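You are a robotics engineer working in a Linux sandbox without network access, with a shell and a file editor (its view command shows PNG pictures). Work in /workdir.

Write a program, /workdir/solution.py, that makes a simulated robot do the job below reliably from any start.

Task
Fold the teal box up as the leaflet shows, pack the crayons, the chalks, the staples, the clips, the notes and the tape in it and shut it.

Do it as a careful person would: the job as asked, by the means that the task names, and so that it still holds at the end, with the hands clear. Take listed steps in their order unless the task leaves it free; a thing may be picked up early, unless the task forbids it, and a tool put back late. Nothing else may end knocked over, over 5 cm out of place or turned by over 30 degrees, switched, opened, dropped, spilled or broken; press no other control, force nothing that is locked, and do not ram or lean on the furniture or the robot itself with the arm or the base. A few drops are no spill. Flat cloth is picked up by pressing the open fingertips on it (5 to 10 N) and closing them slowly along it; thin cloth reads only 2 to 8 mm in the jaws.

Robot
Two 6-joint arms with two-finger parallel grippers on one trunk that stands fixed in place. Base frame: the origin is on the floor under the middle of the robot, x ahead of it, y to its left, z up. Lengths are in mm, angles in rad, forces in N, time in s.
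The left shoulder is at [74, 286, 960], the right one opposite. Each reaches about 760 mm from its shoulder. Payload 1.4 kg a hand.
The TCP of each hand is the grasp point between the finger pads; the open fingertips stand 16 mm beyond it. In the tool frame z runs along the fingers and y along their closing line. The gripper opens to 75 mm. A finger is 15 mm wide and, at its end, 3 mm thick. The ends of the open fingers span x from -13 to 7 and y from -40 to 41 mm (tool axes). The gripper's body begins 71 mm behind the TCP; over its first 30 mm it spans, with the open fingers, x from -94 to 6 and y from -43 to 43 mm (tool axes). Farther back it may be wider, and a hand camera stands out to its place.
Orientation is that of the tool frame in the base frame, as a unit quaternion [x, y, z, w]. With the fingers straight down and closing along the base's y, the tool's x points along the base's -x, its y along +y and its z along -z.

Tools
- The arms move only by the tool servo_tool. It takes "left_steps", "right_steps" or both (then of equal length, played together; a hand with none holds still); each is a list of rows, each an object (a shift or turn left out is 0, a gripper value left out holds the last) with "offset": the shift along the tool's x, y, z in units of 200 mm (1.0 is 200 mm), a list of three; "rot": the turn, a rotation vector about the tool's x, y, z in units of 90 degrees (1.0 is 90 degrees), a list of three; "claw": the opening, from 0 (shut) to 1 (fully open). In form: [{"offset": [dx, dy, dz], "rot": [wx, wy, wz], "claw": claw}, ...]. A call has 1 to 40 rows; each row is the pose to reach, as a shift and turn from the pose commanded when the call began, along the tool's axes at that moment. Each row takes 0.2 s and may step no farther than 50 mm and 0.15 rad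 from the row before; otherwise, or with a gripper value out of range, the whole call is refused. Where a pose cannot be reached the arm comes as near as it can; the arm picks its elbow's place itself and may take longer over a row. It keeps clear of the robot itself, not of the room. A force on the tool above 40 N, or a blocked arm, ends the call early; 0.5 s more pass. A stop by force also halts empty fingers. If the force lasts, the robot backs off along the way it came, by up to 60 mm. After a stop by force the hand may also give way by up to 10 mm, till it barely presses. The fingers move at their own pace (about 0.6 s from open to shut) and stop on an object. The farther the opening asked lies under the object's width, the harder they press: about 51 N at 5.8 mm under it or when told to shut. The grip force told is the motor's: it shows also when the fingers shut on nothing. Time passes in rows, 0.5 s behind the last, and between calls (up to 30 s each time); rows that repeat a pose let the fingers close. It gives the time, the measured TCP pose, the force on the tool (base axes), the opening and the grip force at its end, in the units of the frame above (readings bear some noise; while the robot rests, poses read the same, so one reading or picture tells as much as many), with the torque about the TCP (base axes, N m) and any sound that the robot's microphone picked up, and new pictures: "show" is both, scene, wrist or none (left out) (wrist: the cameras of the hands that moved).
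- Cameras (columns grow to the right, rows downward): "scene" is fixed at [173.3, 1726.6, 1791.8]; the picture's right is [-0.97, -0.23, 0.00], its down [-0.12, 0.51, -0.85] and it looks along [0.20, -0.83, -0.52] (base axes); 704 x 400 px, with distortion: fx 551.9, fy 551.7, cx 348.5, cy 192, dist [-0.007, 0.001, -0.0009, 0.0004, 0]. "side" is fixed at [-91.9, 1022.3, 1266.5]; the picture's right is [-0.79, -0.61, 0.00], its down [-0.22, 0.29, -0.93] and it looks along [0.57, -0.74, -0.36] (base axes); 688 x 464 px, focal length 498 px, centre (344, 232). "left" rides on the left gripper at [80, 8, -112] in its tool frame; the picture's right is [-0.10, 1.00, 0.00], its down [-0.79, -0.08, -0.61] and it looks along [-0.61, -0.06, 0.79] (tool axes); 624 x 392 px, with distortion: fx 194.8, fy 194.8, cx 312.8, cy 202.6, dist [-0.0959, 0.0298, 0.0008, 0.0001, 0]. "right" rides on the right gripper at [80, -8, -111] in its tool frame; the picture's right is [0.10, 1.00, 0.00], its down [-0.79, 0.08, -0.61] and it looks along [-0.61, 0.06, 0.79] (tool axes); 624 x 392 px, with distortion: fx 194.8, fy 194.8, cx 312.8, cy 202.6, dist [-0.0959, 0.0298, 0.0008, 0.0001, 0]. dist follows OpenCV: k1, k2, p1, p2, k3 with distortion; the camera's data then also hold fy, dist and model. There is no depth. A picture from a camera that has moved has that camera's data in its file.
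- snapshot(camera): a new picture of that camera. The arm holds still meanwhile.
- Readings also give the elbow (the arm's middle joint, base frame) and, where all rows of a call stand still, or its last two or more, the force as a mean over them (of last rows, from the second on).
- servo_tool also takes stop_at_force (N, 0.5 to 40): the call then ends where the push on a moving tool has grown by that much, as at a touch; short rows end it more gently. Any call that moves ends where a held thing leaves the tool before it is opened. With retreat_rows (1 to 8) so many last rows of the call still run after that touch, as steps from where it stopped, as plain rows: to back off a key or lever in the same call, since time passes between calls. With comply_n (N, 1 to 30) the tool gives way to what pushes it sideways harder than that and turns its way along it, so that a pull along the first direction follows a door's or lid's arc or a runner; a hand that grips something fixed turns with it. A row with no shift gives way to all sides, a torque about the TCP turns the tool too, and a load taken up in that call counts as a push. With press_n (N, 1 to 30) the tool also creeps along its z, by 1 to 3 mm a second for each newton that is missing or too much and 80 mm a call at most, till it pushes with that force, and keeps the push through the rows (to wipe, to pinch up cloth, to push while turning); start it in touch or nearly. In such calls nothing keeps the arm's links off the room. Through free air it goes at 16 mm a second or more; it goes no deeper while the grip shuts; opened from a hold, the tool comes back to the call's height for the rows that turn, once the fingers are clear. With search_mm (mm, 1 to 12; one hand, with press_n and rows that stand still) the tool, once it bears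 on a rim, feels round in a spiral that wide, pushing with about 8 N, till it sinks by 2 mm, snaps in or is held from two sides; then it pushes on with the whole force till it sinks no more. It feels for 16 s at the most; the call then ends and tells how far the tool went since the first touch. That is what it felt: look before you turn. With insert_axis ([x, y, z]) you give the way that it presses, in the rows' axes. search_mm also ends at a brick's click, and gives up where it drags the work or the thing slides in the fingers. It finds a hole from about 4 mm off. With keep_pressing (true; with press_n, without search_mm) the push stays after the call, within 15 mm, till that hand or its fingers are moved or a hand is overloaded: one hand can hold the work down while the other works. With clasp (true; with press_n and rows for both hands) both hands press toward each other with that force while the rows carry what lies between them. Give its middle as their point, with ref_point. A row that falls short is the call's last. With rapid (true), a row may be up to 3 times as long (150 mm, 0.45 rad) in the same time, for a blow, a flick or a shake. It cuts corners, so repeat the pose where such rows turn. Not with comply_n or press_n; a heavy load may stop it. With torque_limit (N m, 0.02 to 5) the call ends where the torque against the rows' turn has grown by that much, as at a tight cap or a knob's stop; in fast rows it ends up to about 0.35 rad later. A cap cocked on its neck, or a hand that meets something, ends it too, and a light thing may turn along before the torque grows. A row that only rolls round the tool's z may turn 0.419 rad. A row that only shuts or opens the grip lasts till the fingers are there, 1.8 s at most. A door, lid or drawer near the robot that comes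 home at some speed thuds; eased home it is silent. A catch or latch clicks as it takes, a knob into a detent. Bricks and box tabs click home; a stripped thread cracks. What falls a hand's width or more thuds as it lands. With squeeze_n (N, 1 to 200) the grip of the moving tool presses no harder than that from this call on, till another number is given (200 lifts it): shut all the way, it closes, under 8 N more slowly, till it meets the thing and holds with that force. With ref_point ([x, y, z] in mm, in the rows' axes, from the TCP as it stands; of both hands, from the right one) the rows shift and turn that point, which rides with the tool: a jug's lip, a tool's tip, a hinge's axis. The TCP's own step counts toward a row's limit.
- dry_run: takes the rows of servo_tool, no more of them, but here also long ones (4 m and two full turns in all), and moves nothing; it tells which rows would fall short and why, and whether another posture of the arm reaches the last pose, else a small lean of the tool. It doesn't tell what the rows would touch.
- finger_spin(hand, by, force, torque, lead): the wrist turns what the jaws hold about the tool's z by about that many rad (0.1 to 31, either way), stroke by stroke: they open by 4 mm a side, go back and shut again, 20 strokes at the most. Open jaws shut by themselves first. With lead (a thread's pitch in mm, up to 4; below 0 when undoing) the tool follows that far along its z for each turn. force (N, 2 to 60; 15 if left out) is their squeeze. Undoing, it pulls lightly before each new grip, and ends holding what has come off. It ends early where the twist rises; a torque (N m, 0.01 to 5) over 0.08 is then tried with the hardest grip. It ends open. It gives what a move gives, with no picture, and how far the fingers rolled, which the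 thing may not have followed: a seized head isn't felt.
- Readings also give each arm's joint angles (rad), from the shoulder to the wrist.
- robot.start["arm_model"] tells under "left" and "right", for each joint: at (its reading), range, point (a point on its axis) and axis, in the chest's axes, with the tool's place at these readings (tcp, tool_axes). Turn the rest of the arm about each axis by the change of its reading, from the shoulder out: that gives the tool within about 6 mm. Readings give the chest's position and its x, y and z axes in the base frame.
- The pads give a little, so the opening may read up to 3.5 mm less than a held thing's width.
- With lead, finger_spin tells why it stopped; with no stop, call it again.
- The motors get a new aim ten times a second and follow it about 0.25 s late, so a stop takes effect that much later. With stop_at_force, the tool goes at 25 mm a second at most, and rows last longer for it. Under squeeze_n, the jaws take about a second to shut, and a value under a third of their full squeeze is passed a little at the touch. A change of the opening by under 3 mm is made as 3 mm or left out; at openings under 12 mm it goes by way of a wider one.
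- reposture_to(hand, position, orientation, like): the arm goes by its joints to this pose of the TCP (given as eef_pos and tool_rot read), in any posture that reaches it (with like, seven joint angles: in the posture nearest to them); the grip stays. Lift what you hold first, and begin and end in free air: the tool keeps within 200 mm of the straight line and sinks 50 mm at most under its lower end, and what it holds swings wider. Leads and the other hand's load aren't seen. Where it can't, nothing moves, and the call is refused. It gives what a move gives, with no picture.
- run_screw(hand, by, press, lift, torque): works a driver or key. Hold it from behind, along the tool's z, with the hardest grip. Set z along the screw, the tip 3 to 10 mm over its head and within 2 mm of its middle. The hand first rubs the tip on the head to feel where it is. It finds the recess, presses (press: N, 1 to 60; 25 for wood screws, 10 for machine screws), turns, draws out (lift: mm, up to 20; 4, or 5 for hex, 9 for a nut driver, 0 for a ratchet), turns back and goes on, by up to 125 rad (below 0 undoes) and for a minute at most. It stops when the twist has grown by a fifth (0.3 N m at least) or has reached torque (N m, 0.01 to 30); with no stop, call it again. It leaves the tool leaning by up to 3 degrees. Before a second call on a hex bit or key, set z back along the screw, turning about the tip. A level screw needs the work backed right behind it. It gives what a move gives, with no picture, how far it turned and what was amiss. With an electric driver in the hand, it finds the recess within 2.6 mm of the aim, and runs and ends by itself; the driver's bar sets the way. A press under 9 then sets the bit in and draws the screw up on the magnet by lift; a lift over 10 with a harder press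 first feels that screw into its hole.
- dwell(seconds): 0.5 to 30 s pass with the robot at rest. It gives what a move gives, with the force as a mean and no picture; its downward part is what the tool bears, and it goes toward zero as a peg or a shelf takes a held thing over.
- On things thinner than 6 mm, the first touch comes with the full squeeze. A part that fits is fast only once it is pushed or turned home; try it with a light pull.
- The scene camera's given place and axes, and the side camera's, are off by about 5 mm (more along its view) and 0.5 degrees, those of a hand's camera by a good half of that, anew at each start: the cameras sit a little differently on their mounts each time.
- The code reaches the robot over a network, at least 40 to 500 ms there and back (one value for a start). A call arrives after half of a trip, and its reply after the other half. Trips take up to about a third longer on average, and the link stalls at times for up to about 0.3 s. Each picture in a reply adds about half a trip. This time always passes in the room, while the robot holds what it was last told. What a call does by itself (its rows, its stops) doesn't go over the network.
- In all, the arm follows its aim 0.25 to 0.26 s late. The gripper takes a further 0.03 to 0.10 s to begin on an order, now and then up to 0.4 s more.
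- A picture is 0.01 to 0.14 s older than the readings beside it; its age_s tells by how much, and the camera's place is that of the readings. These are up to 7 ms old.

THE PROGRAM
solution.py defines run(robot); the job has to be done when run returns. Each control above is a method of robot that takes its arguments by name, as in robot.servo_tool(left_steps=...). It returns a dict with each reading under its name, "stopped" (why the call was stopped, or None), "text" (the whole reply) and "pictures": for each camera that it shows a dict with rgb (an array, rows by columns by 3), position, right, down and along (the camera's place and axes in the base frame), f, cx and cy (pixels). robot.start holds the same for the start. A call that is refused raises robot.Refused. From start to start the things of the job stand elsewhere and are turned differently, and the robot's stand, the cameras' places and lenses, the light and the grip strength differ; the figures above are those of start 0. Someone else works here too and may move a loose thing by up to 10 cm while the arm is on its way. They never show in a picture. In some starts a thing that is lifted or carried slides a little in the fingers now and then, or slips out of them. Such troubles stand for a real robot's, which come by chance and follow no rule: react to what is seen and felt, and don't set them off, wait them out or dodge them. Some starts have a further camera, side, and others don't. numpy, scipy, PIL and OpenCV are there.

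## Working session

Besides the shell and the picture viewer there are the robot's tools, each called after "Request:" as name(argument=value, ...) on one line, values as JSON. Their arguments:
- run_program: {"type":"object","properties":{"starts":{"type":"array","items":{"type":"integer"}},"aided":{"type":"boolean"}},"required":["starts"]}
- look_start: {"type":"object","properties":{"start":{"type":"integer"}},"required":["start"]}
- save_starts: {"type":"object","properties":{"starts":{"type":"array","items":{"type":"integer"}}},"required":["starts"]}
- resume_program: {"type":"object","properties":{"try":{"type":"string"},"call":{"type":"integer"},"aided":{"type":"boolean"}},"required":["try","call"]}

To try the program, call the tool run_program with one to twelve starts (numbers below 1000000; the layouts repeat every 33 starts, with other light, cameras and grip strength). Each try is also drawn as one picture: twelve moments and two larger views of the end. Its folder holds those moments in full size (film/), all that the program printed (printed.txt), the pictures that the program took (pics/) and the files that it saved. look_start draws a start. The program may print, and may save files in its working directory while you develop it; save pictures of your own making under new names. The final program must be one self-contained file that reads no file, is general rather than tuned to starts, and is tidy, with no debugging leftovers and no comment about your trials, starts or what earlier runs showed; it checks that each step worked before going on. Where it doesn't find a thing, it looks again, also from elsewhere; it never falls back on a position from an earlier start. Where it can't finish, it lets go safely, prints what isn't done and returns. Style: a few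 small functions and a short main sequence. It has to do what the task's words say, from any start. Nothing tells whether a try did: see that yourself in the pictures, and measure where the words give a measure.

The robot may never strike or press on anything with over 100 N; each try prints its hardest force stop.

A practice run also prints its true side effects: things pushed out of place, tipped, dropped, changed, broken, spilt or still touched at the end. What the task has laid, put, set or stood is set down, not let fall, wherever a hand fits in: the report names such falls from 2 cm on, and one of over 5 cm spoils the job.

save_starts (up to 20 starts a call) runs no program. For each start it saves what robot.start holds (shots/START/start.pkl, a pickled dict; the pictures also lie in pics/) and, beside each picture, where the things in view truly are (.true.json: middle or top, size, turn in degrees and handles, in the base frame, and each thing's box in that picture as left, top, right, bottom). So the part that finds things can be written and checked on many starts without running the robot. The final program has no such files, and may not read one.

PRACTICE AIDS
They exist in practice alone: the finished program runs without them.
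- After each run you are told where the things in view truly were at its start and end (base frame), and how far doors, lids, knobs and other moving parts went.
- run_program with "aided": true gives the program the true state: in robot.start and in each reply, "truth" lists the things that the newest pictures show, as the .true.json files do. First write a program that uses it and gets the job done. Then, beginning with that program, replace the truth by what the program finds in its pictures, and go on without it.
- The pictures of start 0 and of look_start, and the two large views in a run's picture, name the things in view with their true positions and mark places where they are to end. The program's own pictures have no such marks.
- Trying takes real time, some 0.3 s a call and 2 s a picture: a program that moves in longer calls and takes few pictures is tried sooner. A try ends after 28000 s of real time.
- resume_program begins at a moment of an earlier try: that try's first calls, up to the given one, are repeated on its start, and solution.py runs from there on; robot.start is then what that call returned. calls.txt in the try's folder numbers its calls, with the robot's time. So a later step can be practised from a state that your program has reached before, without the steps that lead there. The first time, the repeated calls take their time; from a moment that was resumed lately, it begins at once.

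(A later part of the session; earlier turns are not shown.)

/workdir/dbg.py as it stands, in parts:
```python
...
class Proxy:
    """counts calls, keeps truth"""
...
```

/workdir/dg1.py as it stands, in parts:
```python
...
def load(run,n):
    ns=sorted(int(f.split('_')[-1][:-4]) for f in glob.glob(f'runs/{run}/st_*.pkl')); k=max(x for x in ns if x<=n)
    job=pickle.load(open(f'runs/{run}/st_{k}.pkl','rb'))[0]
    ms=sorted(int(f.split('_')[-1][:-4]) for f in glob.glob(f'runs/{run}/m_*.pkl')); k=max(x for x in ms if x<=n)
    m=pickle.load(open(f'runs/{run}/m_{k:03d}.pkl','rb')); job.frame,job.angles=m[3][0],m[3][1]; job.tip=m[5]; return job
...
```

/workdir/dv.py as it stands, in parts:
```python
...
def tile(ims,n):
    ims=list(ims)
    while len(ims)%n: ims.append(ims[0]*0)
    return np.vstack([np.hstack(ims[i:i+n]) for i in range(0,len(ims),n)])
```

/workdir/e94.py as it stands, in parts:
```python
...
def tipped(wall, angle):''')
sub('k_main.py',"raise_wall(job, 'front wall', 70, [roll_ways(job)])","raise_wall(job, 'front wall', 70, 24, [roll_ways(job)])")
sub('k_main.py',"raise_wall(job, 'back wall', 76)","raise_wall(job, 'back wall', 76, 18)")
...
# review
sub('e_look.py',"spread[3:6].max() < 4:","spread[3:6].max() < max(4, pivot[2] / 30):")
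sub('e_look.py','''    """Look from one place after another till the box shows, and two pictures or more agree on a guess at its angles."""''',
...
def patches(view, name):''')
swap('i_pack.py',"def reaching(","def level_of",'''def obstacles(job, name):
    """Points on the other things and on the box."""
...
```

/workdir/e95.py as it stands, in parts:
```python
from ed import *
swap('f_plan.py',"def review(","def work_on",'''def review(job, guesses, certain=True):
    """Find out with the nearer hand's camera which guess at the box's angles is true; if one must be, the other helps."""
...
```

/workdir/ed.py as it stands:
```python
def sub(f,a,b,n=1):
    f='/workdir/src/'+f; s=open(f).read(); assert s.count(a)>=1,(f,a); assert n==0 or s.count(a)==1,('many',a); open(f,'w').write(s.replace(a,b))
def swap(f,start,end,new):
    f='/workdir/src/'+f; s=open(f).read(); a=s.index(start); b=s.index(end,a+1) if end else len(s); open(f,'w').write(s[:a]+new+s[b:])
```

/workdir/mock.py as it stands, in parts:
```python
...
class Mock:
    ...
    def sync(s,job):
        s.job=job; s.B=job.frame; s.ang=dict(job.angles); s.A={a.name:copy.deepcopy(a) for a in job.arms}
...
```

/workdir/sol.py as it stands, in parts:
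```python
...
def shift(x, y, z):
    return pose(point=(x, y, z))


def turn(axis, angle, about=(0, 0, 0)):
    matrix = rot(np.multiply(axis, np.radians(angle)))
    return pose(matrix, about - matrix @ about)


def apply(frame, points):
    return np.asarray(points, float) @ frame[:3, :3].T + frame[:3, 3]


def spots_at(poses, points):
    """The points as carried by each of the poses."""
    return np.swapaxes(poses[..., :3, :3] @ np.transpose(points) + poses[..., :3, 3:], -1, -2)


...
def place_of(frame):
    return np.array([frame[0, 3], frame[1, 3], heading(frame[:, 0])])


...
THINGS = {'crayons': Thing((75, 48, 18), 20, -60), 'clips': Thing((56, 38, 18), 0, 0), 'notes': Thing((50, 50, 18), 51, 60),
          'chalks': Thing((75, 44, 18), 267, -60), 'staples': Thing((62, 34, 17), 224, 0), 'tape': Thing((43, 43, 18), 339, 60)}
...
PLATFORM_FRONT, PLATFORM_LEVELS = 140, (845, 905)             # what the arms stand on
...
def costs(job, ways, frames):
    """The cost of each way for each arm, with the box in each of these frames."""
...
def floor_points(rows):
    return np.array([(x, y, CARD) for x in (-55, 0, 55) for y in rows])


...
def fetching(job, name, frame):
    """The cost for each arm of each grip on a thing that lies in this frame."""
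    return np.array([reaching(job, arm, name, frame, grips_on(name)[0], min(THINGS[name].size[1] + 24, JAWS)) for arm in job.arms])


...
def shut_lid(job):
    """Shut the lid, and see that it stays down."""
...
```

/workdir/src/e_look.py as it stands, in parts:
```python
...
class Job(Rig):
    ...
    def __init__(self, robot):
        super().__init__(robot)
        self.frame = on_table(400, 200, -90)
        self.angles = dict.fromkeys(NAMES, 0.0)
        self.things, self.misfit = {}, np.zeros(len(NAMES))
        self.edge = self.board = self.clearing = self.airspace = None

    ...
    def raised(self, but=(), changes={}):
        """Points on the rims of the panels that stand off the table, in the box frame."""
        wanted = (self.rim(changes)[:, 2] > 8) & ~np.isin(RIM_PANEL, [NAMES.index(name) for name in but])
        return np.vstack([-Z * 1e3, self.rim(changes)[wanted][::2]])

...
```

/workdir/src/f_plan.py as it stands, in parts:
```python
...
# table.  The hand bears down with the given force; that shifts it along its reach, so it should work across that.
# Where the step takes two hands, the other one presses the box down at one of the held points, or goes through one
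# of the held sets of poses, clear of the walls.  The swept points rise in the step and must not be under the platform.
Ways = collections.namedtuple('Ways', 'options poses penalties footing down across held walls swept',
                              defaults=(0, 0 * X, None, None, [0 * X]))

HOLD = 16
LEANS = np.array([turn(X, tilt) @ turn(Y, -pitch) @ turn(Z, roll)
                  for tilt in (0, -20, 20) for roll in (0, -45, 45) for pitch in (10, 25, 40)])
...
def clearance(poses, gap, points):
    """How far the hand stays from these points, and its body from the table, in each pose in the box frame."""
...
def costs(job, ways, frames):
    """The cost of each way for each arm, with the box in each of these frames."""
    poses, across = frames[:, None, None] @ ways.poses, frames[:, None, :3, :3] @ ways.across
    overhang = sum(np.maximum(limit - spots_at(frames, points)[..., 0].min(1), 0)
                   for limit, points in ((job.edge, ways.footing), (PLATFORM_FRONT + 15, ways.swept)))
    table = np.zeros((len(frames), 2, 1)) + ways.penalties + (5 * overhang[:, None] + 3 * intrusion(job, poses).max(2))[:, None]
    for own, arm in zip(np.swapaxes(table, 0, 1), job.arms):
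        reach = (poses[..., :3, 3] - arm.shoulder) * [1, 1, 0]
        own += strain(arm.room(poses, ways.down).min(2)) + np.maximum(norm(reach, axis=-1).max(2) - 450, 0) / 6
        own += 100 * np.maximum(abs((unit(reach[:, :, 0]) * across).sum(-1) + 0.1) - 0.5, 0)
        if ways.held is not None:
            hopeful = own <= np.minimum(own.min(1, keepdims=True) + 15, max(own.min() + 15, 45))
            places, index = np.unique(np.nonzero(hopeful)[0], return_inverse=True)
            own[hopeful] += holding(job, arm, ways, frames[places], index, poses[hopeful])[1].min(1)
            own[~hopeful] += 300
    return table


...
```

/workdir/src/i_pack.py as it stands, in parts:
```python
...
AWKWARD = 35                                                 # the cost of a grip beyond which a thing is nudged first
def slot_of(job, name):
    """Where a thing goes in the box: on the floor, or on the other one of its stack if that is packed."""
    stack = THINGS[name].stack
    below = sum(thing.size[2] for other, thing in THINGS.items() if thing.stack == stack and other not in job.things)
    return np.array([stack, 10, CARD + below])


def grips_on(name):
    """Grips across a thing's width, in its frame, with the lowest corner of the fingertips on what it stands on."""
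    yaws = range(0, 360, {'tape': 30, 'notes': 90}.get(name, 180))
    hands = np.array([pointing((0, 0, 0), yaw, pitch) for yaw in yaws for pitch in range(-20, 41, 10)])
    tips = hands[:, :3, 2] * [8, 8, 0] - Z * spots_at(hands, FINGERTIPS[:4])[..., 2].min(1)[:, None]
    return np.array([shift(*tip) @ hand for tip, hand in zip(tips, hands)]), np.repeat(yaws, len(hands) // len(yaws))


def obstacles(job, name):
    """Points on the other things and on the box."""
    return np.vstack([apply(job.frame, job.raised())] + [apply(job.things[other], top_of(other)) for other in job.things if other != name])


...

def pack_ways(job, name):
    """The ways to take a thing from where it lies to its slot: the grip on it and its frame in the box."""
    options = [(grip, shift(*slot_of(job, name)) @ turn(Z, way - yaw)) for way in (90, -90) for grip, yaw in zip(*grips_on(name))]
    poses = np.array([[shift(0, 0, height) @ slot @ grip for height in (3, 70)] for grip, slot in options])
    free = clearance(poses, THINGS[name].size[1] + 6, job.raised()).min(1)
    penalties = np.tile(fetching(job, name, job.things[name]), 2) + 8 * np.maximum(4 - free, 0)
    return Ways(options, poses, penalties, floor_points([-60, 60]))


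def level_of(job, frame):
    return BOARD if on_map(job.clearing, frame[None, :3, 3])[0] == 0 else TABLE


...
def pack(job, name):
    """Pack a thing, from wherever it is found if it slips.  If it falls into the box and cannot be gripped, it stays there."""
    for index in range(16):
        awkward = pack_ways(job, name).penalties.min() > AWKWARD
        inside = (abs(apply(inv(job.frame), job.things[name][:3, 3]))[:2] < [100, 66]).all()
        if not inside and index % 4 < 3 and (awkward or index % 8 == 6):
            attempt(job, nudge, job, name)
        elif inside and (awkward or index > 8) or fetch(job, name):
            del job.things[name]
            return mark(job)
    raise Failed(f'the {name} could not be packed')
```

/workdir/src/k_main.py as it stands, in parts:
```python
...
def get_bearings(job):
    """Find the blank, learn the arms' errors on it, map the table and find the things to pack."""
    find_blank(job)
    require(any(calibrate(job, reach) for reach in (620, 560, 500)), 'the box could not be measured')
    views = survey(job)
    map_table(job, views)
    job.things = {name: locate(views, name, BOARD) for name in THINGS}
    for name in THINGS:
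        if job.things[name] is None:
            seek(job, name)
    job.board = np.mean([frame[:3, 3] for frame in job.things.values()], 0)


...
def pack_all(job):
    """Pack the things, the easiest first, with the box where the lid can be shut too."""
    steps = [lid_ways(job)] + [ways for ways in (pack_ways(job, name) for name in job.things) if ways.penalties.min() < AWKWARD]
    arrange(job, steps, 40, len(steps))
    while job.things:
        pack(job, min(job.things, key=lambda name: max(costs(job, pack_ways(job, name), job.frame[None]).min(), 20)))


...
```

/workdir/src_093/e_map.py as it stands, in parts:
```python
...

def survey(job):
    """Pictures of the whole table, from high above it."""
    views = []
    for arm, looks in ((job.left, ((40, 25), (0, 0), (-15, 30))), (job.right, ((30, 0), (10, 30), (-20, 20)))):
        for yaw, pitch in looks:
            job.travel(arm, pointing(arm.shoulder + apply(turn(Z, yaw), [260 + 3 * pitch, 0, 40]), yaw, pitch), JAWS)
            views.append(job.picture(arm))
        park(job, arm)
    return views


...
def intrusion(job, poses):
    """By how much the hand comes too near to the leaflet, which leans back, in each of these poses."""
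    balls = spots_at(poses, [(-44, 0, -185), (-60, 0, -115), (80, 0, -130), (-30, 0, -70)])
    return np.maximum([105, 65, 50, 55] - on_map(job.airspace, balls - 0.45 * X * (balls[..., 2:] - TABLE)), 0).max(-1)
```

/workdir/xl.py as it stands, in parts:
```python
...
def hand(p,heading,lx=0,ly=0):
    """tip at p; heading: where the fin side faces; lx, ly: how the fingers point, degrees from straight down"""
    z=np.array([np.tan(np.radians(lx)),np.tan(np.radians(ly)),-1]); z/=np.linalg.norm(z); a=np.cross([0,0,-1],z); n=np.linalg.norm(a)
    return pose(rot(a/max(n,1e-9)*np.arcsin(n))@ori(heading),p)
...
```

```bash
cd /workdir; export OMP_NUM_THREADS=1 OPENBLAS_NUM_THREADS=1; python3 mockall.py 9 & python3 mockall.py 30; wait
```

```text
30 e330 [ 443.  255. -104.] | l0 l0 l0 l0 l0 l0 | >393,195,-89=17x@5 L17(9) >443,195,136=10x@8 L6(3) >418,165,151=6,17x@13 l6 | L11(11) l0 | >393,195,-89=14x@18 L9(6) >443,105,46=13xxx@22 L13(8) >593,195,76=0,0,269x@25 l0 l0 l0 l0 l0 l0 >518,195,16=0x@30 l0 l0 >493,255,-14=34x@34 l34 | >418,105,16=16,24,2,4x@38 l2 l4 r24 Nr_14_[_0._42._6.]_[_-0._-76._-0.]_pitch_40_[-0.__0.6] r20 Nr_112_[_0._54._6.]_[_-0._-76._-0.]_pitch_45_[-0.__0.7] Nr_5_[_0._47._6.]_[_-0._-76._-0.]_pitch_30_[-0.__0.5] r9 Nr_377_[_0._15._18.]_[_-0._-76._-0.]_pitch_55_[-0.__0.8] Nr_14_[_0._56._6.]_[_-0._-76._-0.]_pitch_45_[-0.__0.7] r12 | L16(16) rows 4309
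9 e340 [516. 316.  43.] | l34 l34 >491,256,73=0x@2 l0 l4 l4 l4 | >391,196,-92=14xxx@6 L14(10) >441,166,133=10x@9 L9(4) >441,106,148=8,19x@13 l8 | L12(10) l0 | >416,196,-77=15x@18 L14(11) >441,76,43=17xxx@22 L17(9) >616,226,88=0,0,302x@25 l0 l0 l0 l0 l0 l0 >516,196,13=0x@30 l0 l0 >491,226,-17=34x@35 l34 | >416,106,13=16,18,11,4x@39 r18 r11 l6 Nr_38_[-28.5__0.__18._]_[56._0._0.]_pitch_50_[-0.__0.8] r12 Nr_38_[-22.__0._17.]_[56._0._0.]_pitch_50_[-0.__0.8] r20 Nl_41_[-16.__0._18.]_[76._0._0.]_pitch_50_[-0._-0.8] >416,76,163=10,20x@48 r138 | R20(16) rows 4584
```

```bash
cd /workdir; export OMP_NUM_THREADS=1 OPENBLAS_NUM_THREADS=1; cat > e96.py <<'E'
from ed import *
swap('f_plan.py',"# Where the step takes","HOLD = 16","""# Where the step takes two hands, the other one presses the box down at one of the held points, or goes through one
# of the held sets of poses, clear of the walls.  The swept points rise in the step and must not be under the platform.
# Over the shunned point of the table the box must leave room for a hand.
Ways = collections.namedtuple('Ways', 'options poses penalties footing down across held walls swept shunned',
                              defaults=(0, 0 * X, None, None, [0 * X], 1e4 * Y))

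""")
sub('f_plan.py',"""(PLATFORM_FRONT + 15, ways.swept)))
""","""(PLATFORM_FRONT + 15, ways.swept)))
    rim = spots_at(frames, job.raised()[::3]) - ways.shunned
    overhang += 0.3 * np.maximum(50 + 0.6 * rim[..., 2] - norm(rim[..., :2], axis=-1), 0).max(1)
""")
sub('i_pack.py',"""    return Ways(options, poses, penalties, floor_points([-60, 60]))
""","""    ways = Ways(options, poses, penalties, floor_points([-60, 60]))
    return ways if is_inside(job, name) else ways._replace(shunned=job.things[name][:3, 3])
""")
sub('i_pack.py',"def obstacles(job, name):","""def is_inside(job, name):
    return (abs(apply(inv(job.frame), job.things[name][:3, 3]))[:2] < [100, 66]).all()


def obstacles(job, name):""")
sub('i_pack.py',"""        awkward = pack_ways(job, name).penalties.min() > AWKWARD
        inside = (abs(apply(inv(job.frame), job.things[name][:3, 3]))[:2] < [100, 66]).all()
""","""        awkward, inside = pack_ways(job, name).penalties.min() > AWKWARD, is_inside(job, name)
""")
sub('k_main.py',"""    job.board = np.mean([frame[:3, 3] for frame in job.things.values()], 0)
""","")
sub('e_look.py',"self.edge = self.board = self.clearing","self.edge = self.clearing")
E
python3 e96.py; python3 mk.py; cat > t_pack.py <<'E'
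from mockall import *
os.makedirs('/tmp/m',exist_ok=True); os.chdir('/tmp/m')
for n in map(int,sys.argv[1:]):
    m=Mock(n); job=pickle.load(open(f'/tmp/m/job_{n}_pack_all.pkl','rb')); job.robot=Proxy(m); m.sync(job); out=[]
    sol.trace=lambda j,a,t,*k: out.append(a.name[0]+' '+t[:90]) if t.startswith(('choose','arrange')) else None
    pack_all(job); shut_lid(job); print(n,*out,sep='\n   ')
E
python3 t_pack.py 9
```

```text
9
   l arrange 1003 -> [416. 106.  13.] [16. 18. 11.  4.] hops [(np.int32(0), 6)]
   r choose 18
   r choose 11
   l choose 6
   r choose nudge 38 [-28.5   0.   18. ] [56.  0.  0.] pitch 50 [-0.   0.8]
   r choose 12
   r choose nudge 38 [-22.   0.  17.] [56.  0.  0.] pitch 50 [-0.   0.8]
   r choose 20
   l choose nudge 41 [-16.   0.  18.] [76.  0.  0.] pitch 50 [-0.  -0.8]
   l arrange 201 -> [416.  76. 163.] [10. 20.] hops [(np.int32(0), 12)]
   r choose 138
   r choose hold [  0. -75.  42.] cost 20 16
```

```bash
cd /workdir; export OMP_NUM_THREADS=1 OPENBLAS_NUM_THREADS=1; cat > t_pack2.py <<'E'
from mockall import *
os.chdir('/tmp/m'); n=9
m=Mock(n); job=pickle.load(open(f'/tmp/m/job_{n}_pack_all.pkl','rb')); job.robot=Proxy(m); m.sync(job)
ch=sol.choose
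def choose_(job,ways):
    if list(job.things)==['notes']:
        print(place_of(job.frame),place_of(job.things['notes']),job.angles['back wall'],fetching(job,'notes',job.things['notes']).min(1),ways.penalties.min(1),costs(job,ways,job.frame[None])[0].min(1),costs(job,ways._replace(shunned=1e4*Y),job.frame[None])[0].min(1))
    return ch(job,ways)
sol.choose=choose_; sol.trace=lambda *a:None
ar=sol.arrange
def arrange_(job,steps,*a):
    if list(job.things)==['notes']:
        w=steps[0]; print('before',place_of(job.frame),w.penalties.min(1),costs(job,w,job.frame[None])[0].min(1)); k=w.penalties.argmin(1); print(k, np.sort(w.penalties,axis=1)[:,:12])
    return ar(job,steps,*a)
sol.arrange=arrange_
pack_all(job)
E
python3 t_pack2.py
```

```text
before [416. 106.  13.] [201.48   3.51] [201.48 261.13]
[20 20] [[ 201.48  201.48  423.91  498.1   542.89  542.89  606.31  680.51  750.78  750.78  767.83  822.88]
 [   3.51    3.51  404.54  404.54  848.85  850.59  905.63  923.04 1112.96 1112.96 1122.63 1122.63]]
[416.  76. 163.] [ 611.15   -5.2  -170.  ] 45 [329.15 131.17] [329.15 131.17] [329.15 137.75] [329.15 137.75]
```

```bash
cd /workdir; export OMP_NUM_THREADS=1 OPENBLAS_NUM_THREADS=1; cat > e97.py <<'E'
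from ed import *
sub('f_plan.py',"# Over the shunned point of the table the box must leave room for a hand.","# The box must leave room for a hand in the shunned pose, which is given in the base frame.")
sub('f_plan.py',"[0 * X], 1e4 * Y))","[0 * X], shift(0, 0, 0)))")
sub('f_plan.py',"""    rim = spots_at(frames, job.raised()[::3]) - ways.shunned
    overhang += 0.3 * np.maximum(50 + 0.6 * rim[..., 2] - norm(rim[..., :2], axis=-1), 0).max(1)
""","""    gaps = norm(spots_at(frames, job.raised()[::3])[:, :, None] - apply(ways.shunned, HAND_SPOTS), axis=-1).min((1, 2))
    overhang += 0.4 * np.maximum(80 - gaps, 0)
""")
sub('e_map.py',"[(-44, 0, -185), (-60, 0, -115), (80, 0, -130), (-30, 0, -70)])","HAND_SPOTS)")
sub('e_map.py',"\n\n\ndef survey","\nHAND_SPOTS = [(-44, 0, -185), (-60, 0, -115), (80, 0, -130), (-30, 0, -70)]\n\n\ndef survey")
swap('i_pack.py',"def pack_ways","def level_of",'''def pack_ways(job, name):
    """The ways to take a thing from where it lies to its slot: the grip on it and its frame in the box."""
    (grips, yaws), efforts = grips_on(name), fetching(job, name, job.things[name])
    options = [(grip, shift(*slot_of(job, name)) @ turn(Z, way - yaw)) for way in (90, -90) for grip, yaw in zip(grips, yaws)]
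    poses = np.array([[shift(0, 0, height) @ slot @ grip for height in (3, 70)] for grip, slot in options])
    free = clearance(poses, THINGS[name].size[1] + 6, job.raised()).min(1)
    ways = Ways(options, poses, np.tile(efforts, 2) + 8 * np.maximum(4 - free, 0), floor_points([-60, 60]))
    return ways if is_inside(job, name) else ways._replace(shunned=job.things[name] @ grips[efforts.min(0).argmin()])


''')
E
python3 e97.py; python3 mk.py; python3 t_pack.py 9 30; cat solution.py
```

```text
9
   l arrange 1003 -> [416. 106.  13.] [16. 18. 11.  4.] hops [(np.int32(0), 6)]
   r choose 18
   r choose 11
   l choose 6
   r choose nudge 38 [-28.5   0.   18. ] [56.  0.  0.] pitch 50 [-0.   0.8]
   r choose 12
   r choose nudge 38 [-22.   0.  17.] [56.  0.  0.] pitch 50 [-0.   0.8]
   r choose 20
   l choose nudge 41 [-16.   0.  18.] [76.  0.  0.] pitch 50 [-0.  -0.8]
   l arrange 215 -> [416. 166. -17.] [34. 18.] hops [(np.int32(0), 3)]
   r choose 34
   l choose hold [  0. -75.  42.] cost 18 16
30
   l arrange 1000 -> [418. 165.   1.] [16. 32.  2.  4.] hops [(np.int32(0), 5)]
   l choose 2
   l choose 4
   r choose 32
   r choose nudge 14 [ 0. 42.  6.] [ -0. -76.  -0.] pitch 40 [-0.   0.6]
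   r choose 28
   r choose nudge 112 [ 0. 54.  6.] [ -0. -76.  -0.] pitch 45 [-0.   0.7]
   r choose nudge 5 [ 0. 47.  6.] [ -0. -76.  -0.] pitch 30 [-0.   0.5]
   r choose 21
   r choose nudge 377 [ 0. 15. 18.] [ -0. -76.  -0.] pitch 55 [-0.   0.8]
   r choose nudge 14 [ 0. 56.  6.] [ -0. -76.  -0.] pitch 45 [-0.   0.7]
   r choose 23
   l choose hold [  0. -75.  42.] cost 16 16
import os; os.environ["OMP_NUM_THREADS"]=os.environ["OPENBLAS_NUM_THREADS"]="1"
import sys; sys.path.insert(0,'/workdir')
from dbg import *
def run(robot): full(robot,minutes=98)
```

Request:
run_program(starts=[42,50,63,12,31,26,47,33,24,25,4,7], aided=true)

```text
start 42: the program ran to its end; ended at 2835 s after 1235 calls; force stops 0; side effects: none; picture: runs/094_start42/film.png
truly, at the start (base frame, mm): teal box middle [516.0, 316.0, 741.0], turned 43.0 degrees; crayons middle [716.0, -165.0, 761.0], turned -170.0 degrees; teal box inside top [515.0, 317.0, 743.0], turned 43.0 degrees; chalks middle [607.0, -184.0, 761.0], turned -170.0 degrees; staples middle [701.0, -79.0, 760.0], turned -170.0 degrees; clips middle [592.0, -97.0, 761.0], turned -170.0 degrees; notes middle [686.0, 8.0, 761.0], turned -170.0 degrees; tape middle [577.0, -11.0, 761.0], turned -170.0 degrees; teal box left side middle [422.0, 227.0, 741.0], turned to 0.0 degrees (shut 90.0, open 0.0); teal box left back ear middle [356.0, 297.0, 741.0], turned to 0.0 degrees (shut 90.0, open 0.0); teal box left front ear middle [490.0, 155.0, 741.0], turned to -0.0 degrees (shut 90.0, open 0.0); teal box left lid wing middle [298.0, 373.0, 741.0], turned to 0.0 degrees (shut 90.0, open 0.0); teal box back wall middle [450.0, 386.0, 741.0], turned to -0.0 degrees (shut 90.0, open 0.0); teal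 box front wall middle [583.0, 246.0, 741.0], turned to -0.0 degrees (shut 90.0, open 0.0); teal box wall top middle [600.0, 227.0, 741.0], turned to -0.0 degrees (shut 90.0, open 0.0); teal box inner wall middle [618.0, 208.0, 741.0], turned to -0.0 degrees (shut 90.0, open 0.0)
truly, at the end (base frame, mm): teal box middle [425.0, 226.0, 741.0], turned 8.0 degrees; crayons middle [360.0, 234.0, 770.0], turned -84.0 degrees; teal box inside top [425.0, 228.0, 743.0], turned 8.0 degrees; chalks middle [365.0, 235.0, 752.0], turned -83.0 degrees; staples middle [423.0, 239.0, 769.0], turned -82.0 degrees; clips middle [421.0, 241.0, 752.0], turned -82.0 degrees; notes middle [657.0, 1.0, 777.0], turned -105.0 degrees; tape middle [482.0, 248.0, 752.0], turned 110.0 degrees; teal box left lid wing middle [304.0, 383.0, 808.0], turned to 103.2 degrees (shut 90.0, open 0.0); teal box lid flap middle [392.0, 461.0, 840.0], turned to 68.6 degrees (shut 90.0, open 0.0); teal box lid middle [401.0, 401.0, 792.0], turned to -0.9 degrees (shut 90.0, open 0.0); teal box left back ear middle [334.0, 288.0, 764.0], turned to 83.3 degrees (shut 90.0, open 0.0); teal box right lid wing middle [498.0, 410.0, 808.0], turned to 103.2 degrees (shut 90.0, open 0.0); teal box back wall middle [412.0, 320.0, 752.0], turned to 26.8 degrees (shut 90.0, open 0.0); teal box left side middle [319.0, 211.0, 764.0], turned to 89.7 degrees (shut 90.0, open 0.0); teal box right back ear middle [496.0, 310.0, 764.0], turned to 83.5 degrees (shut 90.0, open 0.0)
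truly, parts that move: teal box left side turns from 90 (shut) to 0 (open) degrees: 0 at the start, 0 to 162.4 on the way, 89.7 at the end; teal box left back ear turns from 90 (shut) to 0 (open) degrees: 0 at the start, -78.8 to 153.8 on the way, 83.3 at the end; teal box left front ear turns from 90 (shut) to 0 (open) degrees: -0 at the start, -78.6 to 155.6 on the way, 89.6 at the end; teal box left lid wing turns from 90 (shut) to 0 (open) degrees: 0 at the start, 0 to 172 on the way, 103.2 at the end; teal box back wall turns from 90 (shut) to 0 (open) degrees: -0 at the start, -1.1 to 75.6 on the way, 26.8 at the end; teal box front wall turns from 90 (shut) to 0 (open) degrees: -0 at the start, -1.7 to 91.5 on the way, 89.4 at the end; teal box wall top turns from 90 (shut) to 0 (open) degrees: -0 at the start, -0.1 to 97.1 on the way, 85.4 at the end; teal box inner wall turns from 90 (shut) to 0 (open) degrees: -0 at the start, -0 to 112.4 on the way, 93.6 at the end
get_beari:46 fold_side:187 fold_fron:329 lock_wall:451 fold_back:767 2753s stops 1 BAD 1
#### 1231 recover

start 50: the program ran to its end; ended at 2338 s after 1188 calls; force stops 1, the hardest at 40 N; side effects: none; picture: runs/094_start50/film.png
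truly, at the start (base frame, mm): teal box middle [360.0, 129.0, 741.0], turned -118.0 degrees; crayons middle [571.0, -156.0, 761.0], turned -84.0 degrees; teal box inside top [362.0, 128.0, 743.0], turned -118.0 degrees; chalks middle [583.0, -265.0, 761.0], turned -84.0 degrees; staples middle [483.0, -166.0, 760.0], turned -84.0 degrees; clips middle [495.0, -275.0, 761.0], turned -84.0 degrees; notes middle [396.0, -175.0, 761.0], turned -84.0 degrees; tape middle [408.0, -284.0, 761.0], turned -84.0 degrees; teal box right front ear middle [212.0, 62.0, 741.0], turned to -0.0 degrees (shut 90.0, open 0.0); teal box right side middle [299.0, 15.0, 741.0], turned to 0.0 degrees (shut 90.0, open 0.0); teal box front wall middle [275.0, 175.0, 741.0], turned to -0.0 degrees (shut 90.0, open 0.0); teal box wall top middle [252.0, 187.0, 741.0], turned to -0.0 degrees (shut 90.0, open 0.0); teal box inner wall middle [230.0, 199.0, 741.0], turned to -0.0 degrees (shut 90.0, open 0.0); teal box right back ear middle [384.0, -30.0, 741.0], turned to 0.0 degrees (shut 90.0, open 0.0); order board middle [489.0, -220.0, 746.0], turned -84.0 degrees; teal box back wall middle [446.0, 84.0, 741.0], turned to -0.0 degrees (shut 90.0, open 0.0)
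truly, at the end (base frame, mm): teal box middle [407.0, -15.0, 741.0], turned 21.0 degrees; crayons middle [361.0, -44.0, 752.0], turned 109.0 degrees; teal box inside top [406.0, -13.0, 743.0], turned 21.0 degrees; chalks middle [359.0, -45.0, 770.0], turned 109.0 degrees; staples middle [404.0, -7.0, 769.0], turned -69.0 degrees; clips middle [402.0, -4.0, 752.0], turned -69.0 degrees; notes middle [451.0, 7.0, 752.0], turned 21.0 degrees; tape middle [452.0, 12.0, 770.0], turned -53.0 degrees
truly, parts that move: teal box right front ear turns from 90 (shut) to 0 (open) degrees: -0 at the start, -78.8 to 151.1 on the way, 89.7 at the end; teal box right side turns from 90 (shut) to 0 (open) degrees: 0 at the start, 0 to 162.8 on the way, 88.5 at the end; teal box front wall turns from 90 (shut) to 0 (open) degrees: -0 at the start, -0 to 91.5 on the way, 89.5 at the end; teal box wall top turns from 90 (shut) to 0 (open) degrees: -0 at the start, -0 to 98 on the way, 78.1 at the end; teal box inner wall turns from 90 (shut) to 0 (open) degrees: -0 at the start, -0 to 109.6 on the way, 100.8 at the end; teal box right back ear turns from 90 (shut) to 0 (open) degrees: 0 at the start, -78.8 to 172 on the way, 156.1 at the end; teal box back wall turns from 90 (shut) to 0 (open) degrees: -0 at the start, -1.1 to 86 on the way, 49.9 at the end; teal box left side turns from 90 (shut) to 0 (open) degrees: 0 at the start, 0 to 162.9 on the way, 88.5 at the end
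get_beari:46 fold_side:212 fold_fron:298 lock_wall:335 fold_back:644 pack_all:788 2586s stops 1 BAD 40
#### 1183 recover

start 63: the program ran to its end; ended at 2889 s after 1438 calls; force stops 1, the hardest at 40 N; side effects: none; picture: runs/094_start63/film.png
truly, at the start (base frame, mm): teal box middle [443.0, 255.0, 741.0], turned -104.0 degrees; crayons middle [723.0, -59.0, 761.0], turned -105.0 degrees; teal box inside top [445.0, 255.0, 743.0], turned -104.0 degrees; chalks middle [694.0, -165.0, 761.0], turned -105.0 degrees; staples middle [638.0, -36.0, 760.0], turned -105.0 degrees; clips middle [609.0, -142.0, 761.0], turned -105.0 degrees; notes middle [553.0, -13.0, 761.0], turned -105.0 degrees; tape middle [524.0, -119.0, 761.0], turned -105.0 degrees; teal box right front ear middle [315.0, 154.0, 741.0], turned to -0.0 degrees (shut 90.0, open 0.0); teal box right side middle [411.0, 130.0, 741.0], turned to 0.0 degrees (shut 90.0, open 0.0); teal box front wall middle [349.0, 279.0, 741.0], turned to -0.0 degrees (shut 90.0, open 0.0); teal box wall top middle [324.0, 285.0, 741.0], turned to -0.0 degrees (shut 90.0, open 0.0); teal box inner wall middle [300.0, 291.0, 741.0], turned to -0.0 degrees (shut 90.0, open 0.0); teal box right back ear middle [505.0, 106.0, 741.0], turned to 0.0 degrees (shut 90.0, open 0.0); teal box back wall middle [537.0, 231.0, 741.0], turned to -0.0 degrees (shut 90.0, open 0.0); teal box left front ear middle [379.0, 405.0, 741.0], turned to -0.0 degrees (shut 90.0, open 0.0)
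truly, at the end (base frame, mm): teal box middle [367.0, 24.0, 741.0], turned -10.0 degrees; crayons middle [305.0, 36.0, 770.0], turned -95.0 degrees; teal box inside top [367.0, 25.0, 743.0], turned -10.0 degrees; chalks middle [306.0, 36.0, 752.0], turned -97.0 degrees; staples middle [372.0, 36.0, 769.0], turned -101.0 degrees; clips middle [370.0, 40.0, 752.0], turned -100.0 degrees; notes middle [424.0, 19.0, 752.0], turned 157.0 degrees; tape middle [426.0, 12.0, 770.0], turned -130.0 degrees; yellow t-shirt middle [453.0, -746.0, 766.0], its own corners (two of the hem, then the upper outer ends) [[470.0, -754.0, 741.0], [436.0, -695.0, 741.0], [414.0, -659.0, 745.0], [519.0, -819.0, 741.0]], the middle of its top edge [452.0, -631.0, 741.0], 24% lying open; teal box left back ear middle [300.0, 107.0, 763.0], turned to 89.5 degrees (shut 90.0, open 0.0)
truly, parts that move: teal box right front ear turns from 90 (shut) to 0 (open) degrees: -0 at the start, -70.6 to 151.5 on the way, 89.6 at the end; teal box right side turns from 90 (shut) to 0 (open) degrees: 0 at the start, 0 to 160.1 on the way, 91.7 at the end; teal box front wall turns from 90 (shut) to 0 (open) degrees: -0 at the start, -0 to 91.4 on the way, 89.4 at the end; teal box wall top turns from 90 (shut) to 0 (open) degrees: -0 at the start, -0.1 to 98.3 on the way, 80.5 at the end; teal box inner wall turns from 90 (shut) to 0 (open) degrees: -0 at the start, -0 to 109.7 on the way, 98.5 at the end; teal box right back ear turns from 90 (shut) to 0 (open) degrees: 0 at the start, -71 to 154.2 on the way, 89.5 at the end; teal box back wall turns from 90 (shut) to 0 (open) degrees: -0 at the start, -1.1 to 90.7 on the way, 87.3 at the end; teal box left front ear turns from 90 (shut) to 0 (open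) degrees: -0 at the start, -78.8 to 148.4 on the way, 89.6 at the end
get_beari:46 fold_side:253 fold_fron:352 lock_wall:392 fold_back:736 pack_all:1166 shut_lid:1437 2945s stops 2 BAD 9
The box is folded, packed and shut.

start 12: the program ran to its end; ended at 3099 s after 1418 calls; force stops 0; side effects: none; picture: runs/094_start12/film.png
truly, at the start (base frame, mm): teal box middle [486.0, 277.0, 741.0], turned -84.0 degrees; crayons middle [380.0, -12.0, 761.0], turned -2.0 degrees; teal box inside top [488.0, 277.0, 743.0], turned -84.0 degrees; chalks middle [490.0, -17.0, 761.0], turned -2.0 degrees; staples middle [376.0, -100.0, 760.0], turned -2.0 degrees; clips middle [486.0, -104.0, 761.0], turned -2.0 degrees; notes middle [372.0, -188.0, 761.0], turned -2.0 degrees; tape middle [482.0, -192.0, 761.0], turned -2.0 degrees; teal box right front ear middle [401.0, 138.0, 741.0], turned to -0.0 degrees (shut 90.0, open 0.0); teal box inner wall middle [339.0, 261.0, 741.0], turned to 0.0 degrees (shut 90.0, open 0.0); teal box wall top middle [364.0, 264.0, 741.0], turned to -0.0 degrees (shut 90.0, open 0.0); teal box front wall middle [390.0, 267.0, 741.0], turned to -0.0 degrees (shut 90.0, open 0.0); teal box right side middle [500.0, 149.0, 741.0], turned to 0.0 degrees (shut 90.0, open 0.0); yellow t-shirt middle [402.0, -696.0, 766.0], its own corners (two of the hem, then the upper outer ends) [[420.0, -704.0, 741.0], [386.0, -645.0, 741.0], [364.0, -609.0, 745.0], [468.0, -769.0, 741.0]], the middle of its top edge [402.0, -581.0, 741.0], 24% lying open; teal box left front ear middle [373.0, 395.0, 741.0], turned to -0.0 degrees (shut 90.0, open 0.0); teal box right back ear middle [595.0, 160.0, 741.0], turned to 0.0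 degrees (shut 90.0, open 0.0)
truly, at the end (base frame, mm): teal box middle [333.0, 156.0, 741.0], turned -4.0 degrees; crayons middle [272.0, 166.0, 752.0], turned 86.0 degrees; teal box inside top [333.0, 157.0, 743.0], turned -4.0 degrees; chalks middle [272.0, 177.0, 770.0], turned -94.0 degrees; staples middle [333.0, 171.0, 769.0], turned -94.0 degrees; clips middle [333.0, 174.0, 752.0], turned -94.0 degrees; notes middle [391.0, 169.0, 752.0], turned -5.0 degrees; tape middle [393.0, 174.0, 770.0], turned 88.0 degrees; teal box left lid wing middle [240.0, 229.0, 842.0], turned to 102.4 degrees (shut 90.0, open 0.0); teal box lid flap middle [337.0, 208.0, 923.0], turned to 30.6 degrees (shut 90.0, open 0.0); teal box lid middle [339.0, 239.0, 844.0], turned to 53.0 degrees (shut 90.0, open 0.0); teal box left back ear middle [257.0, 234.0, 764.0], turned to 86.2 degrees (shut 90.0, open 0.0); teal box back wall middle [339.0, 244.0, 759.0], turned to 52.2 degrees (shut 90.0, open 0.0); yellow t-shirt middle [402.0, -696.0, 766.0], its own corners (two of the hem, then the upper outer ends) [[420.0, -704.0, 741.0], [386.0, -645.0, 741.0], [364.0, -609.0, 745.0], [468.0, -769.0, 741.0]], the middle of its top edge [402.0, -581.0, 741.0], 24% lying open; teal box right lid wing middle [436.0, 215.0, 842.0], turned to 102.3 degrees (shut 90.0, open 0.0); teal box left side middle [227.0, 163.0, 764.0], turned to 89.0 degrees (shut 90.0, open 0.0)
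truly, parts that move: teal box right front ear turns from 90 (shut) to 0 (open) degrees: -0 at the start, -78 to 150.1 on the way, 89.6 at the end; teal box inner wall turns from 90 (shut) to 0 (open) degrees: 0 at the start, 0 to 109.9 on the way, 97.6 at the end; teal box wall top turns from 90 (shut) to 0 (open) degrees: -0 at the start, -0 to 97.9 on the way, 81.3 at the end; teal box front wall turns from 90 (shut) to 0 (open) degrees: -0 at the start, -0 to 92.2 on the way, 89.4 at the end; teal box right side turns from 90 (shut) to 0 (open) degrees: 0 at the start, 0 to 162.2 on the way, 89 at the end; teal box left front ear turns from 90 (shut) to 0 (open) degrees: -0 at the start, -78.8 to 144.9 on the way, 89.6 at the end; teal box right back ear turns from 90 (shut) to 0 (open) degrees: 0 at the start, -78.5 to 151.9 on the way, 86.3 at the end; teal box back wall turns from 90 (shut) to 0 (open) degrees: -0 at the start, -1 to 90.6 on the way, 52.2 at the end
get_beari:46 fold_side:197 fold_fron:306 lock_wall:353 fold_back:649 pack_all:786 3248s stops 0 BAD 77
#### 1413 recover

start 31: the program ran to its end; ended at 2375 s after 1192 calls; force stops 0; side effects: none; picture: runs/094_start31/film.png
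truly, at the start (base frame, mm): teal box middle [376.0, -5.0, 741.0], turned -69.0 degrees; crayons middle [582.0, -364.0, 761.0], turned -153.0 degrees; teal box inside top [378.0, -4.0, 743.0], turned -69.0 degrees; chalks middle [484.0, -414.0, 761.0], turned -153.0 degrees; staples middle [543.0, -286.0, 760.0], turned -153.0 degrees; clips middle [444.0, -335.0, 761.0], turned -153.0 degrees; notes middle [503.0, -207.0, 761.0], turned -153.0 degrees; tape middle [405.0, -256.0, 761.0], turned -153.0 degrees; teal box front wall middle [286.0, -39.0, 741.0], turned to -0.0 degrees (shut 90.0, open 0.0); teal box wall top middle [262.0, -48.0, 741.0], turned to -0.0 degrees (shut 90.0, open 0.0); teal box inner wall middle [238.0, -58.0, 741.0], turned to 0.0 degrees (shut 90.0, open 0.0); teal box left front ear middle [238.0, 80.0, 741.0], turned to -0.0 degrees (shut 90.0, open 0.0); teal box left side middle [330.0, 116.0, 741.0], turned to 0.0 degrees (shut 90.0, open 0.0); teal box right front ear middle [330.0, -161.0, 741.0], turned to -0.0 degrees (shut 90.0, open 0.0); teal box back wall middle [467.0, 30.0, 741.0], turned to -0.0 degrees (shut 90.0, open 0.0); teal box right side middle [423.0, -125.0, 741.0], turned to 0.0 degrees (shut 90.0, open 0.0)
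truly, at the end (base frame, mm): teal box middle [402.0, -74.0, 741.0], turned -3.0 degrees; crayons middle [336.0, -72.0, 752.0], turned -89.0 degrees; teal box inside top [402.0, -73.0, 743.0], turned -3.0 degrees; chalks middle [335.0, -72.0, 770.0], turned -86.0 degrees; staples middle [397.0, -60.0, 769.0], turned -91.0 degrees; clips middle [399.0, -57.0, 752.0], turned -92.0 degrees; notes middle [460.0, -75.0, 752.0], turned -105.0 degrees; tape middle [456.0, -72.0, 770.0], turned -165.0 degrees; order board middle [494.0, -310.0, 746.0], turned -153.0 degrees; leaflet middle [621.0, 469.0, 873.0], turned -91.0 degrees; teal box left front ear middle [321.0, -141.0, 763.0], turned to 89.6 degrees (shut 90.0, open 0.0); teal box wall top middle [399.0, -145.0, 787.0], turned to 79.6 degrees (shut 90.0, open 0.0); teal box front wall middle [398.0, -149.0, 764.0], turned to 89.5 degrees (shut 90.0, open 0.0); teal box inner wall middle [399.0, -142.0, 766.0], turned to 99.3 degrees (shut 90.0, open 0.0)
truly, parts that move: teal box front wall turns from 90 (shut) to 0 (open) degrees: -0 at the start, -0 to 92.5 on the way, 89.5 at the end; teal box wall top turns from 90 (shut) to 0 (open) degrees: -0 at the start, -0 to 84 on the way, 79.6 at the end; teal box inner wall turns from 90 (shut) to 0 (open) degrees: 0 at the start, 0 to 111.1 on the way, 99.3 at the end; teal box left front ear turns from 90 (shut) to 0 (open) degrees: -0 at the start, -78.8 to 147.7 on the way, 89.6 at the end; teal box left side turns from 90 (shut) to 0 (open) degrees: 0 at the start, 0 to 162.8 on the way, 91.7 at the end; teal box right front ear turns from 90 (shut) to 0 (open) degrees: -0 at the start, -78.8 to 150.4 on the way, 89.6 at the end; teal box back wall turns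 from 90 (shut) to 0 (open) degrees: -0 at the start, -1.2 to 90.6 on the way, 87.4 at the end; teal box right side turns from 90 (shut) to 0 (open) degrees: 0 at the start, 0 to 162.9 on the way, 91.7 at the end
get_beari:46 fold_side:205 fold_fron:301 lock_wall:350 fold_back:648 pack_all:779 shut_lid:1191 2654s stops 0 BAD 21
The box is folded, packed and shut.

start 26: the program ran to its end; ended at 1229 s after 570 calls; force stops 1, the hardest at 40 N; side effects: goods board was pushed out of place; picture: runs/094_start26/film.png
truly, at the start (base frame, mm): teal box middle [360.0, 302.0, 741.0], turned -96.0 degrees; crayons middle [345.0, 12.0, 761.0], turned -7.0 degrees; teal box inside top [362.0, 302.0, 743.0], turned -96.0 degrees; chalks middle [454.0, -2.0, 761.0], turned -7.0 degrees; staples middle [334.0, -76.0, 760.0], turned -7.0 degrees; clips middle [443.0, -89.0, 761.0], turned -7.0 degrees; notes middle [323.0, -163.0, 761.0], turned -7.0 degrees; tape middle [432.0, -177.0, 761.0], turned -7.0 degrees; teal box right side middle [348.0, 173.0, 741.0], turned to 0.0 degrees (shut 90.0, open 0.0); teal box right front ear middle [249.0, 183.0, 741.0], turned to -0.0 degrees (shut 90.0, open 0.0); teal box front wall middle [264.0, 311.0, 741.0], turned to -0.0 degrees (shut 90.0, open 0.0); teal box right back ear middle [443.0, 164.0, 741.0], turned to 0.0 degrees (shut 90.0, open 0.0); teal box wall top middle [238.0, 314.0, 741.0], turned to -0.0 degrees (shut 90.0, open 0.0); teal box back wall middle [456.0, 293.0, 741.0], turned to -0.0 degrees (shut 90.0, open 0.0); teal box inner wall middle [213.0, 316.0, 741.0], turned to -0.0 degrees (shut 90.0, open 0.0); teal box left side middle [373.0, 430.0, 741.0], turned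 to 0.0 degrees (shut 90.0, open 0.0)
truly, at the end (base frame, mm): teal box middle [400.0, 128.0, 741.0], turned 150.0 degrees; crayons middle [387.0, -196.0, 761.0], turned 6.0 degrees; teal box inside top [399.0, 126.0, 743.0], turned 150.0 degrees; chalks middle [495.0, -184.0, 761.0], turned 7.0 degrees; staples middle [396.0, -283.0, 760.0], turned 5.0 degrees; clips middle [505.0, -271.0, 761.0], turned 7.0 degrees; notes middle [406.0, -370.0, 761.0], turned 6.0 degrees; tape middle [515.0, -359.0, 761.0], turned 7.0 degrees; yellow t-shirt middle [402.0, -696.0, 766.0], its own corners (two of the hem, then the upper outer ends) [[420.0, -704.0, 741.0], [386.0, -645.0, 741.0], [364.0, -609.0, 745.0], [468.0, -769.0, 741.0]], the middle of its top edge [402.0, -581.0, 741.0], 24% lying open; teal box right front ear middle [370.0, 228.0, 763.0], turned to 88.3 degrees (shut 90.0, open 0.0); order board middle [452.0, -280.0, 746.0], turned 7.0 degrees; teal box right side middle [309.0, 181.0, 764.0], turned to 91.3 degrees (shut 90.0, open 0.0); teal box inner wall middle [443.0, 200.0, 794.0], turned to 81.2 degrees (shut 90.0, open 0.0); teal box wall top middle [452.0, 216.0, 781.0], turned to 19.1 degrees (shut 90.0, open 0.0); teal box lid flap middle [261.0, -110.0, 742.0], turned to 0.0 degrees (shut 90.0, open 0.0); teal box front wall middle [445.0, 203.0, 760.0], turned to 52.6 degrees (shut 90.0, open 0.0)
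truly, parts that move: teal box right side turns from 90 (shut) to 0 (open) degrees: 0 at the start, 0 to 158.6 on the way, 91.3 at the end; teal box right front ear turns from 90 (shut) to 0 (open) degrees: -0 at the start, -66.5 to 148 on the way, 88.3 at the end; teal box front wall turns from 90 (shut) to 0 (open) degrees: -0 at the start, -0 to 93.2 on the way, 52.6 at the end; teal box right back ear turns from 90 (shut) to 0 (open) degrees: 0 at the start, -67 to 0.1 on the way, -37 at the end; teal box wall top turns from 90 (shut) to 0 (open) degrees: -0 at the start, -0 to 94.9 on the way, 19.1 at the end; teal box back wall turns from 90 (shut) to 0 (open) degrees: -0 at the start, -1.1 to 2.6 on the way, 0.1 at the end; teal box inner wall turns from 90 (shut) to 0 (open) degrees: -0 at the start, -0 to 137.8 on the way, 81.2 at the end; teal box left side turns from 90 (shut) to 0 (open) degrees: 0 at the start, 0 to 160.5 on the way, 90.9 at the end
get_beari:46 fold_side:163 fold_fron:272 1441s stops 1 BAD 4
#### 565 recover

start 47: the program ran to its end; ended at 1302 s after 643 calls; force stops 1, the hardest at 44 N; side effects: none; picture: runs/094_start47/film.png
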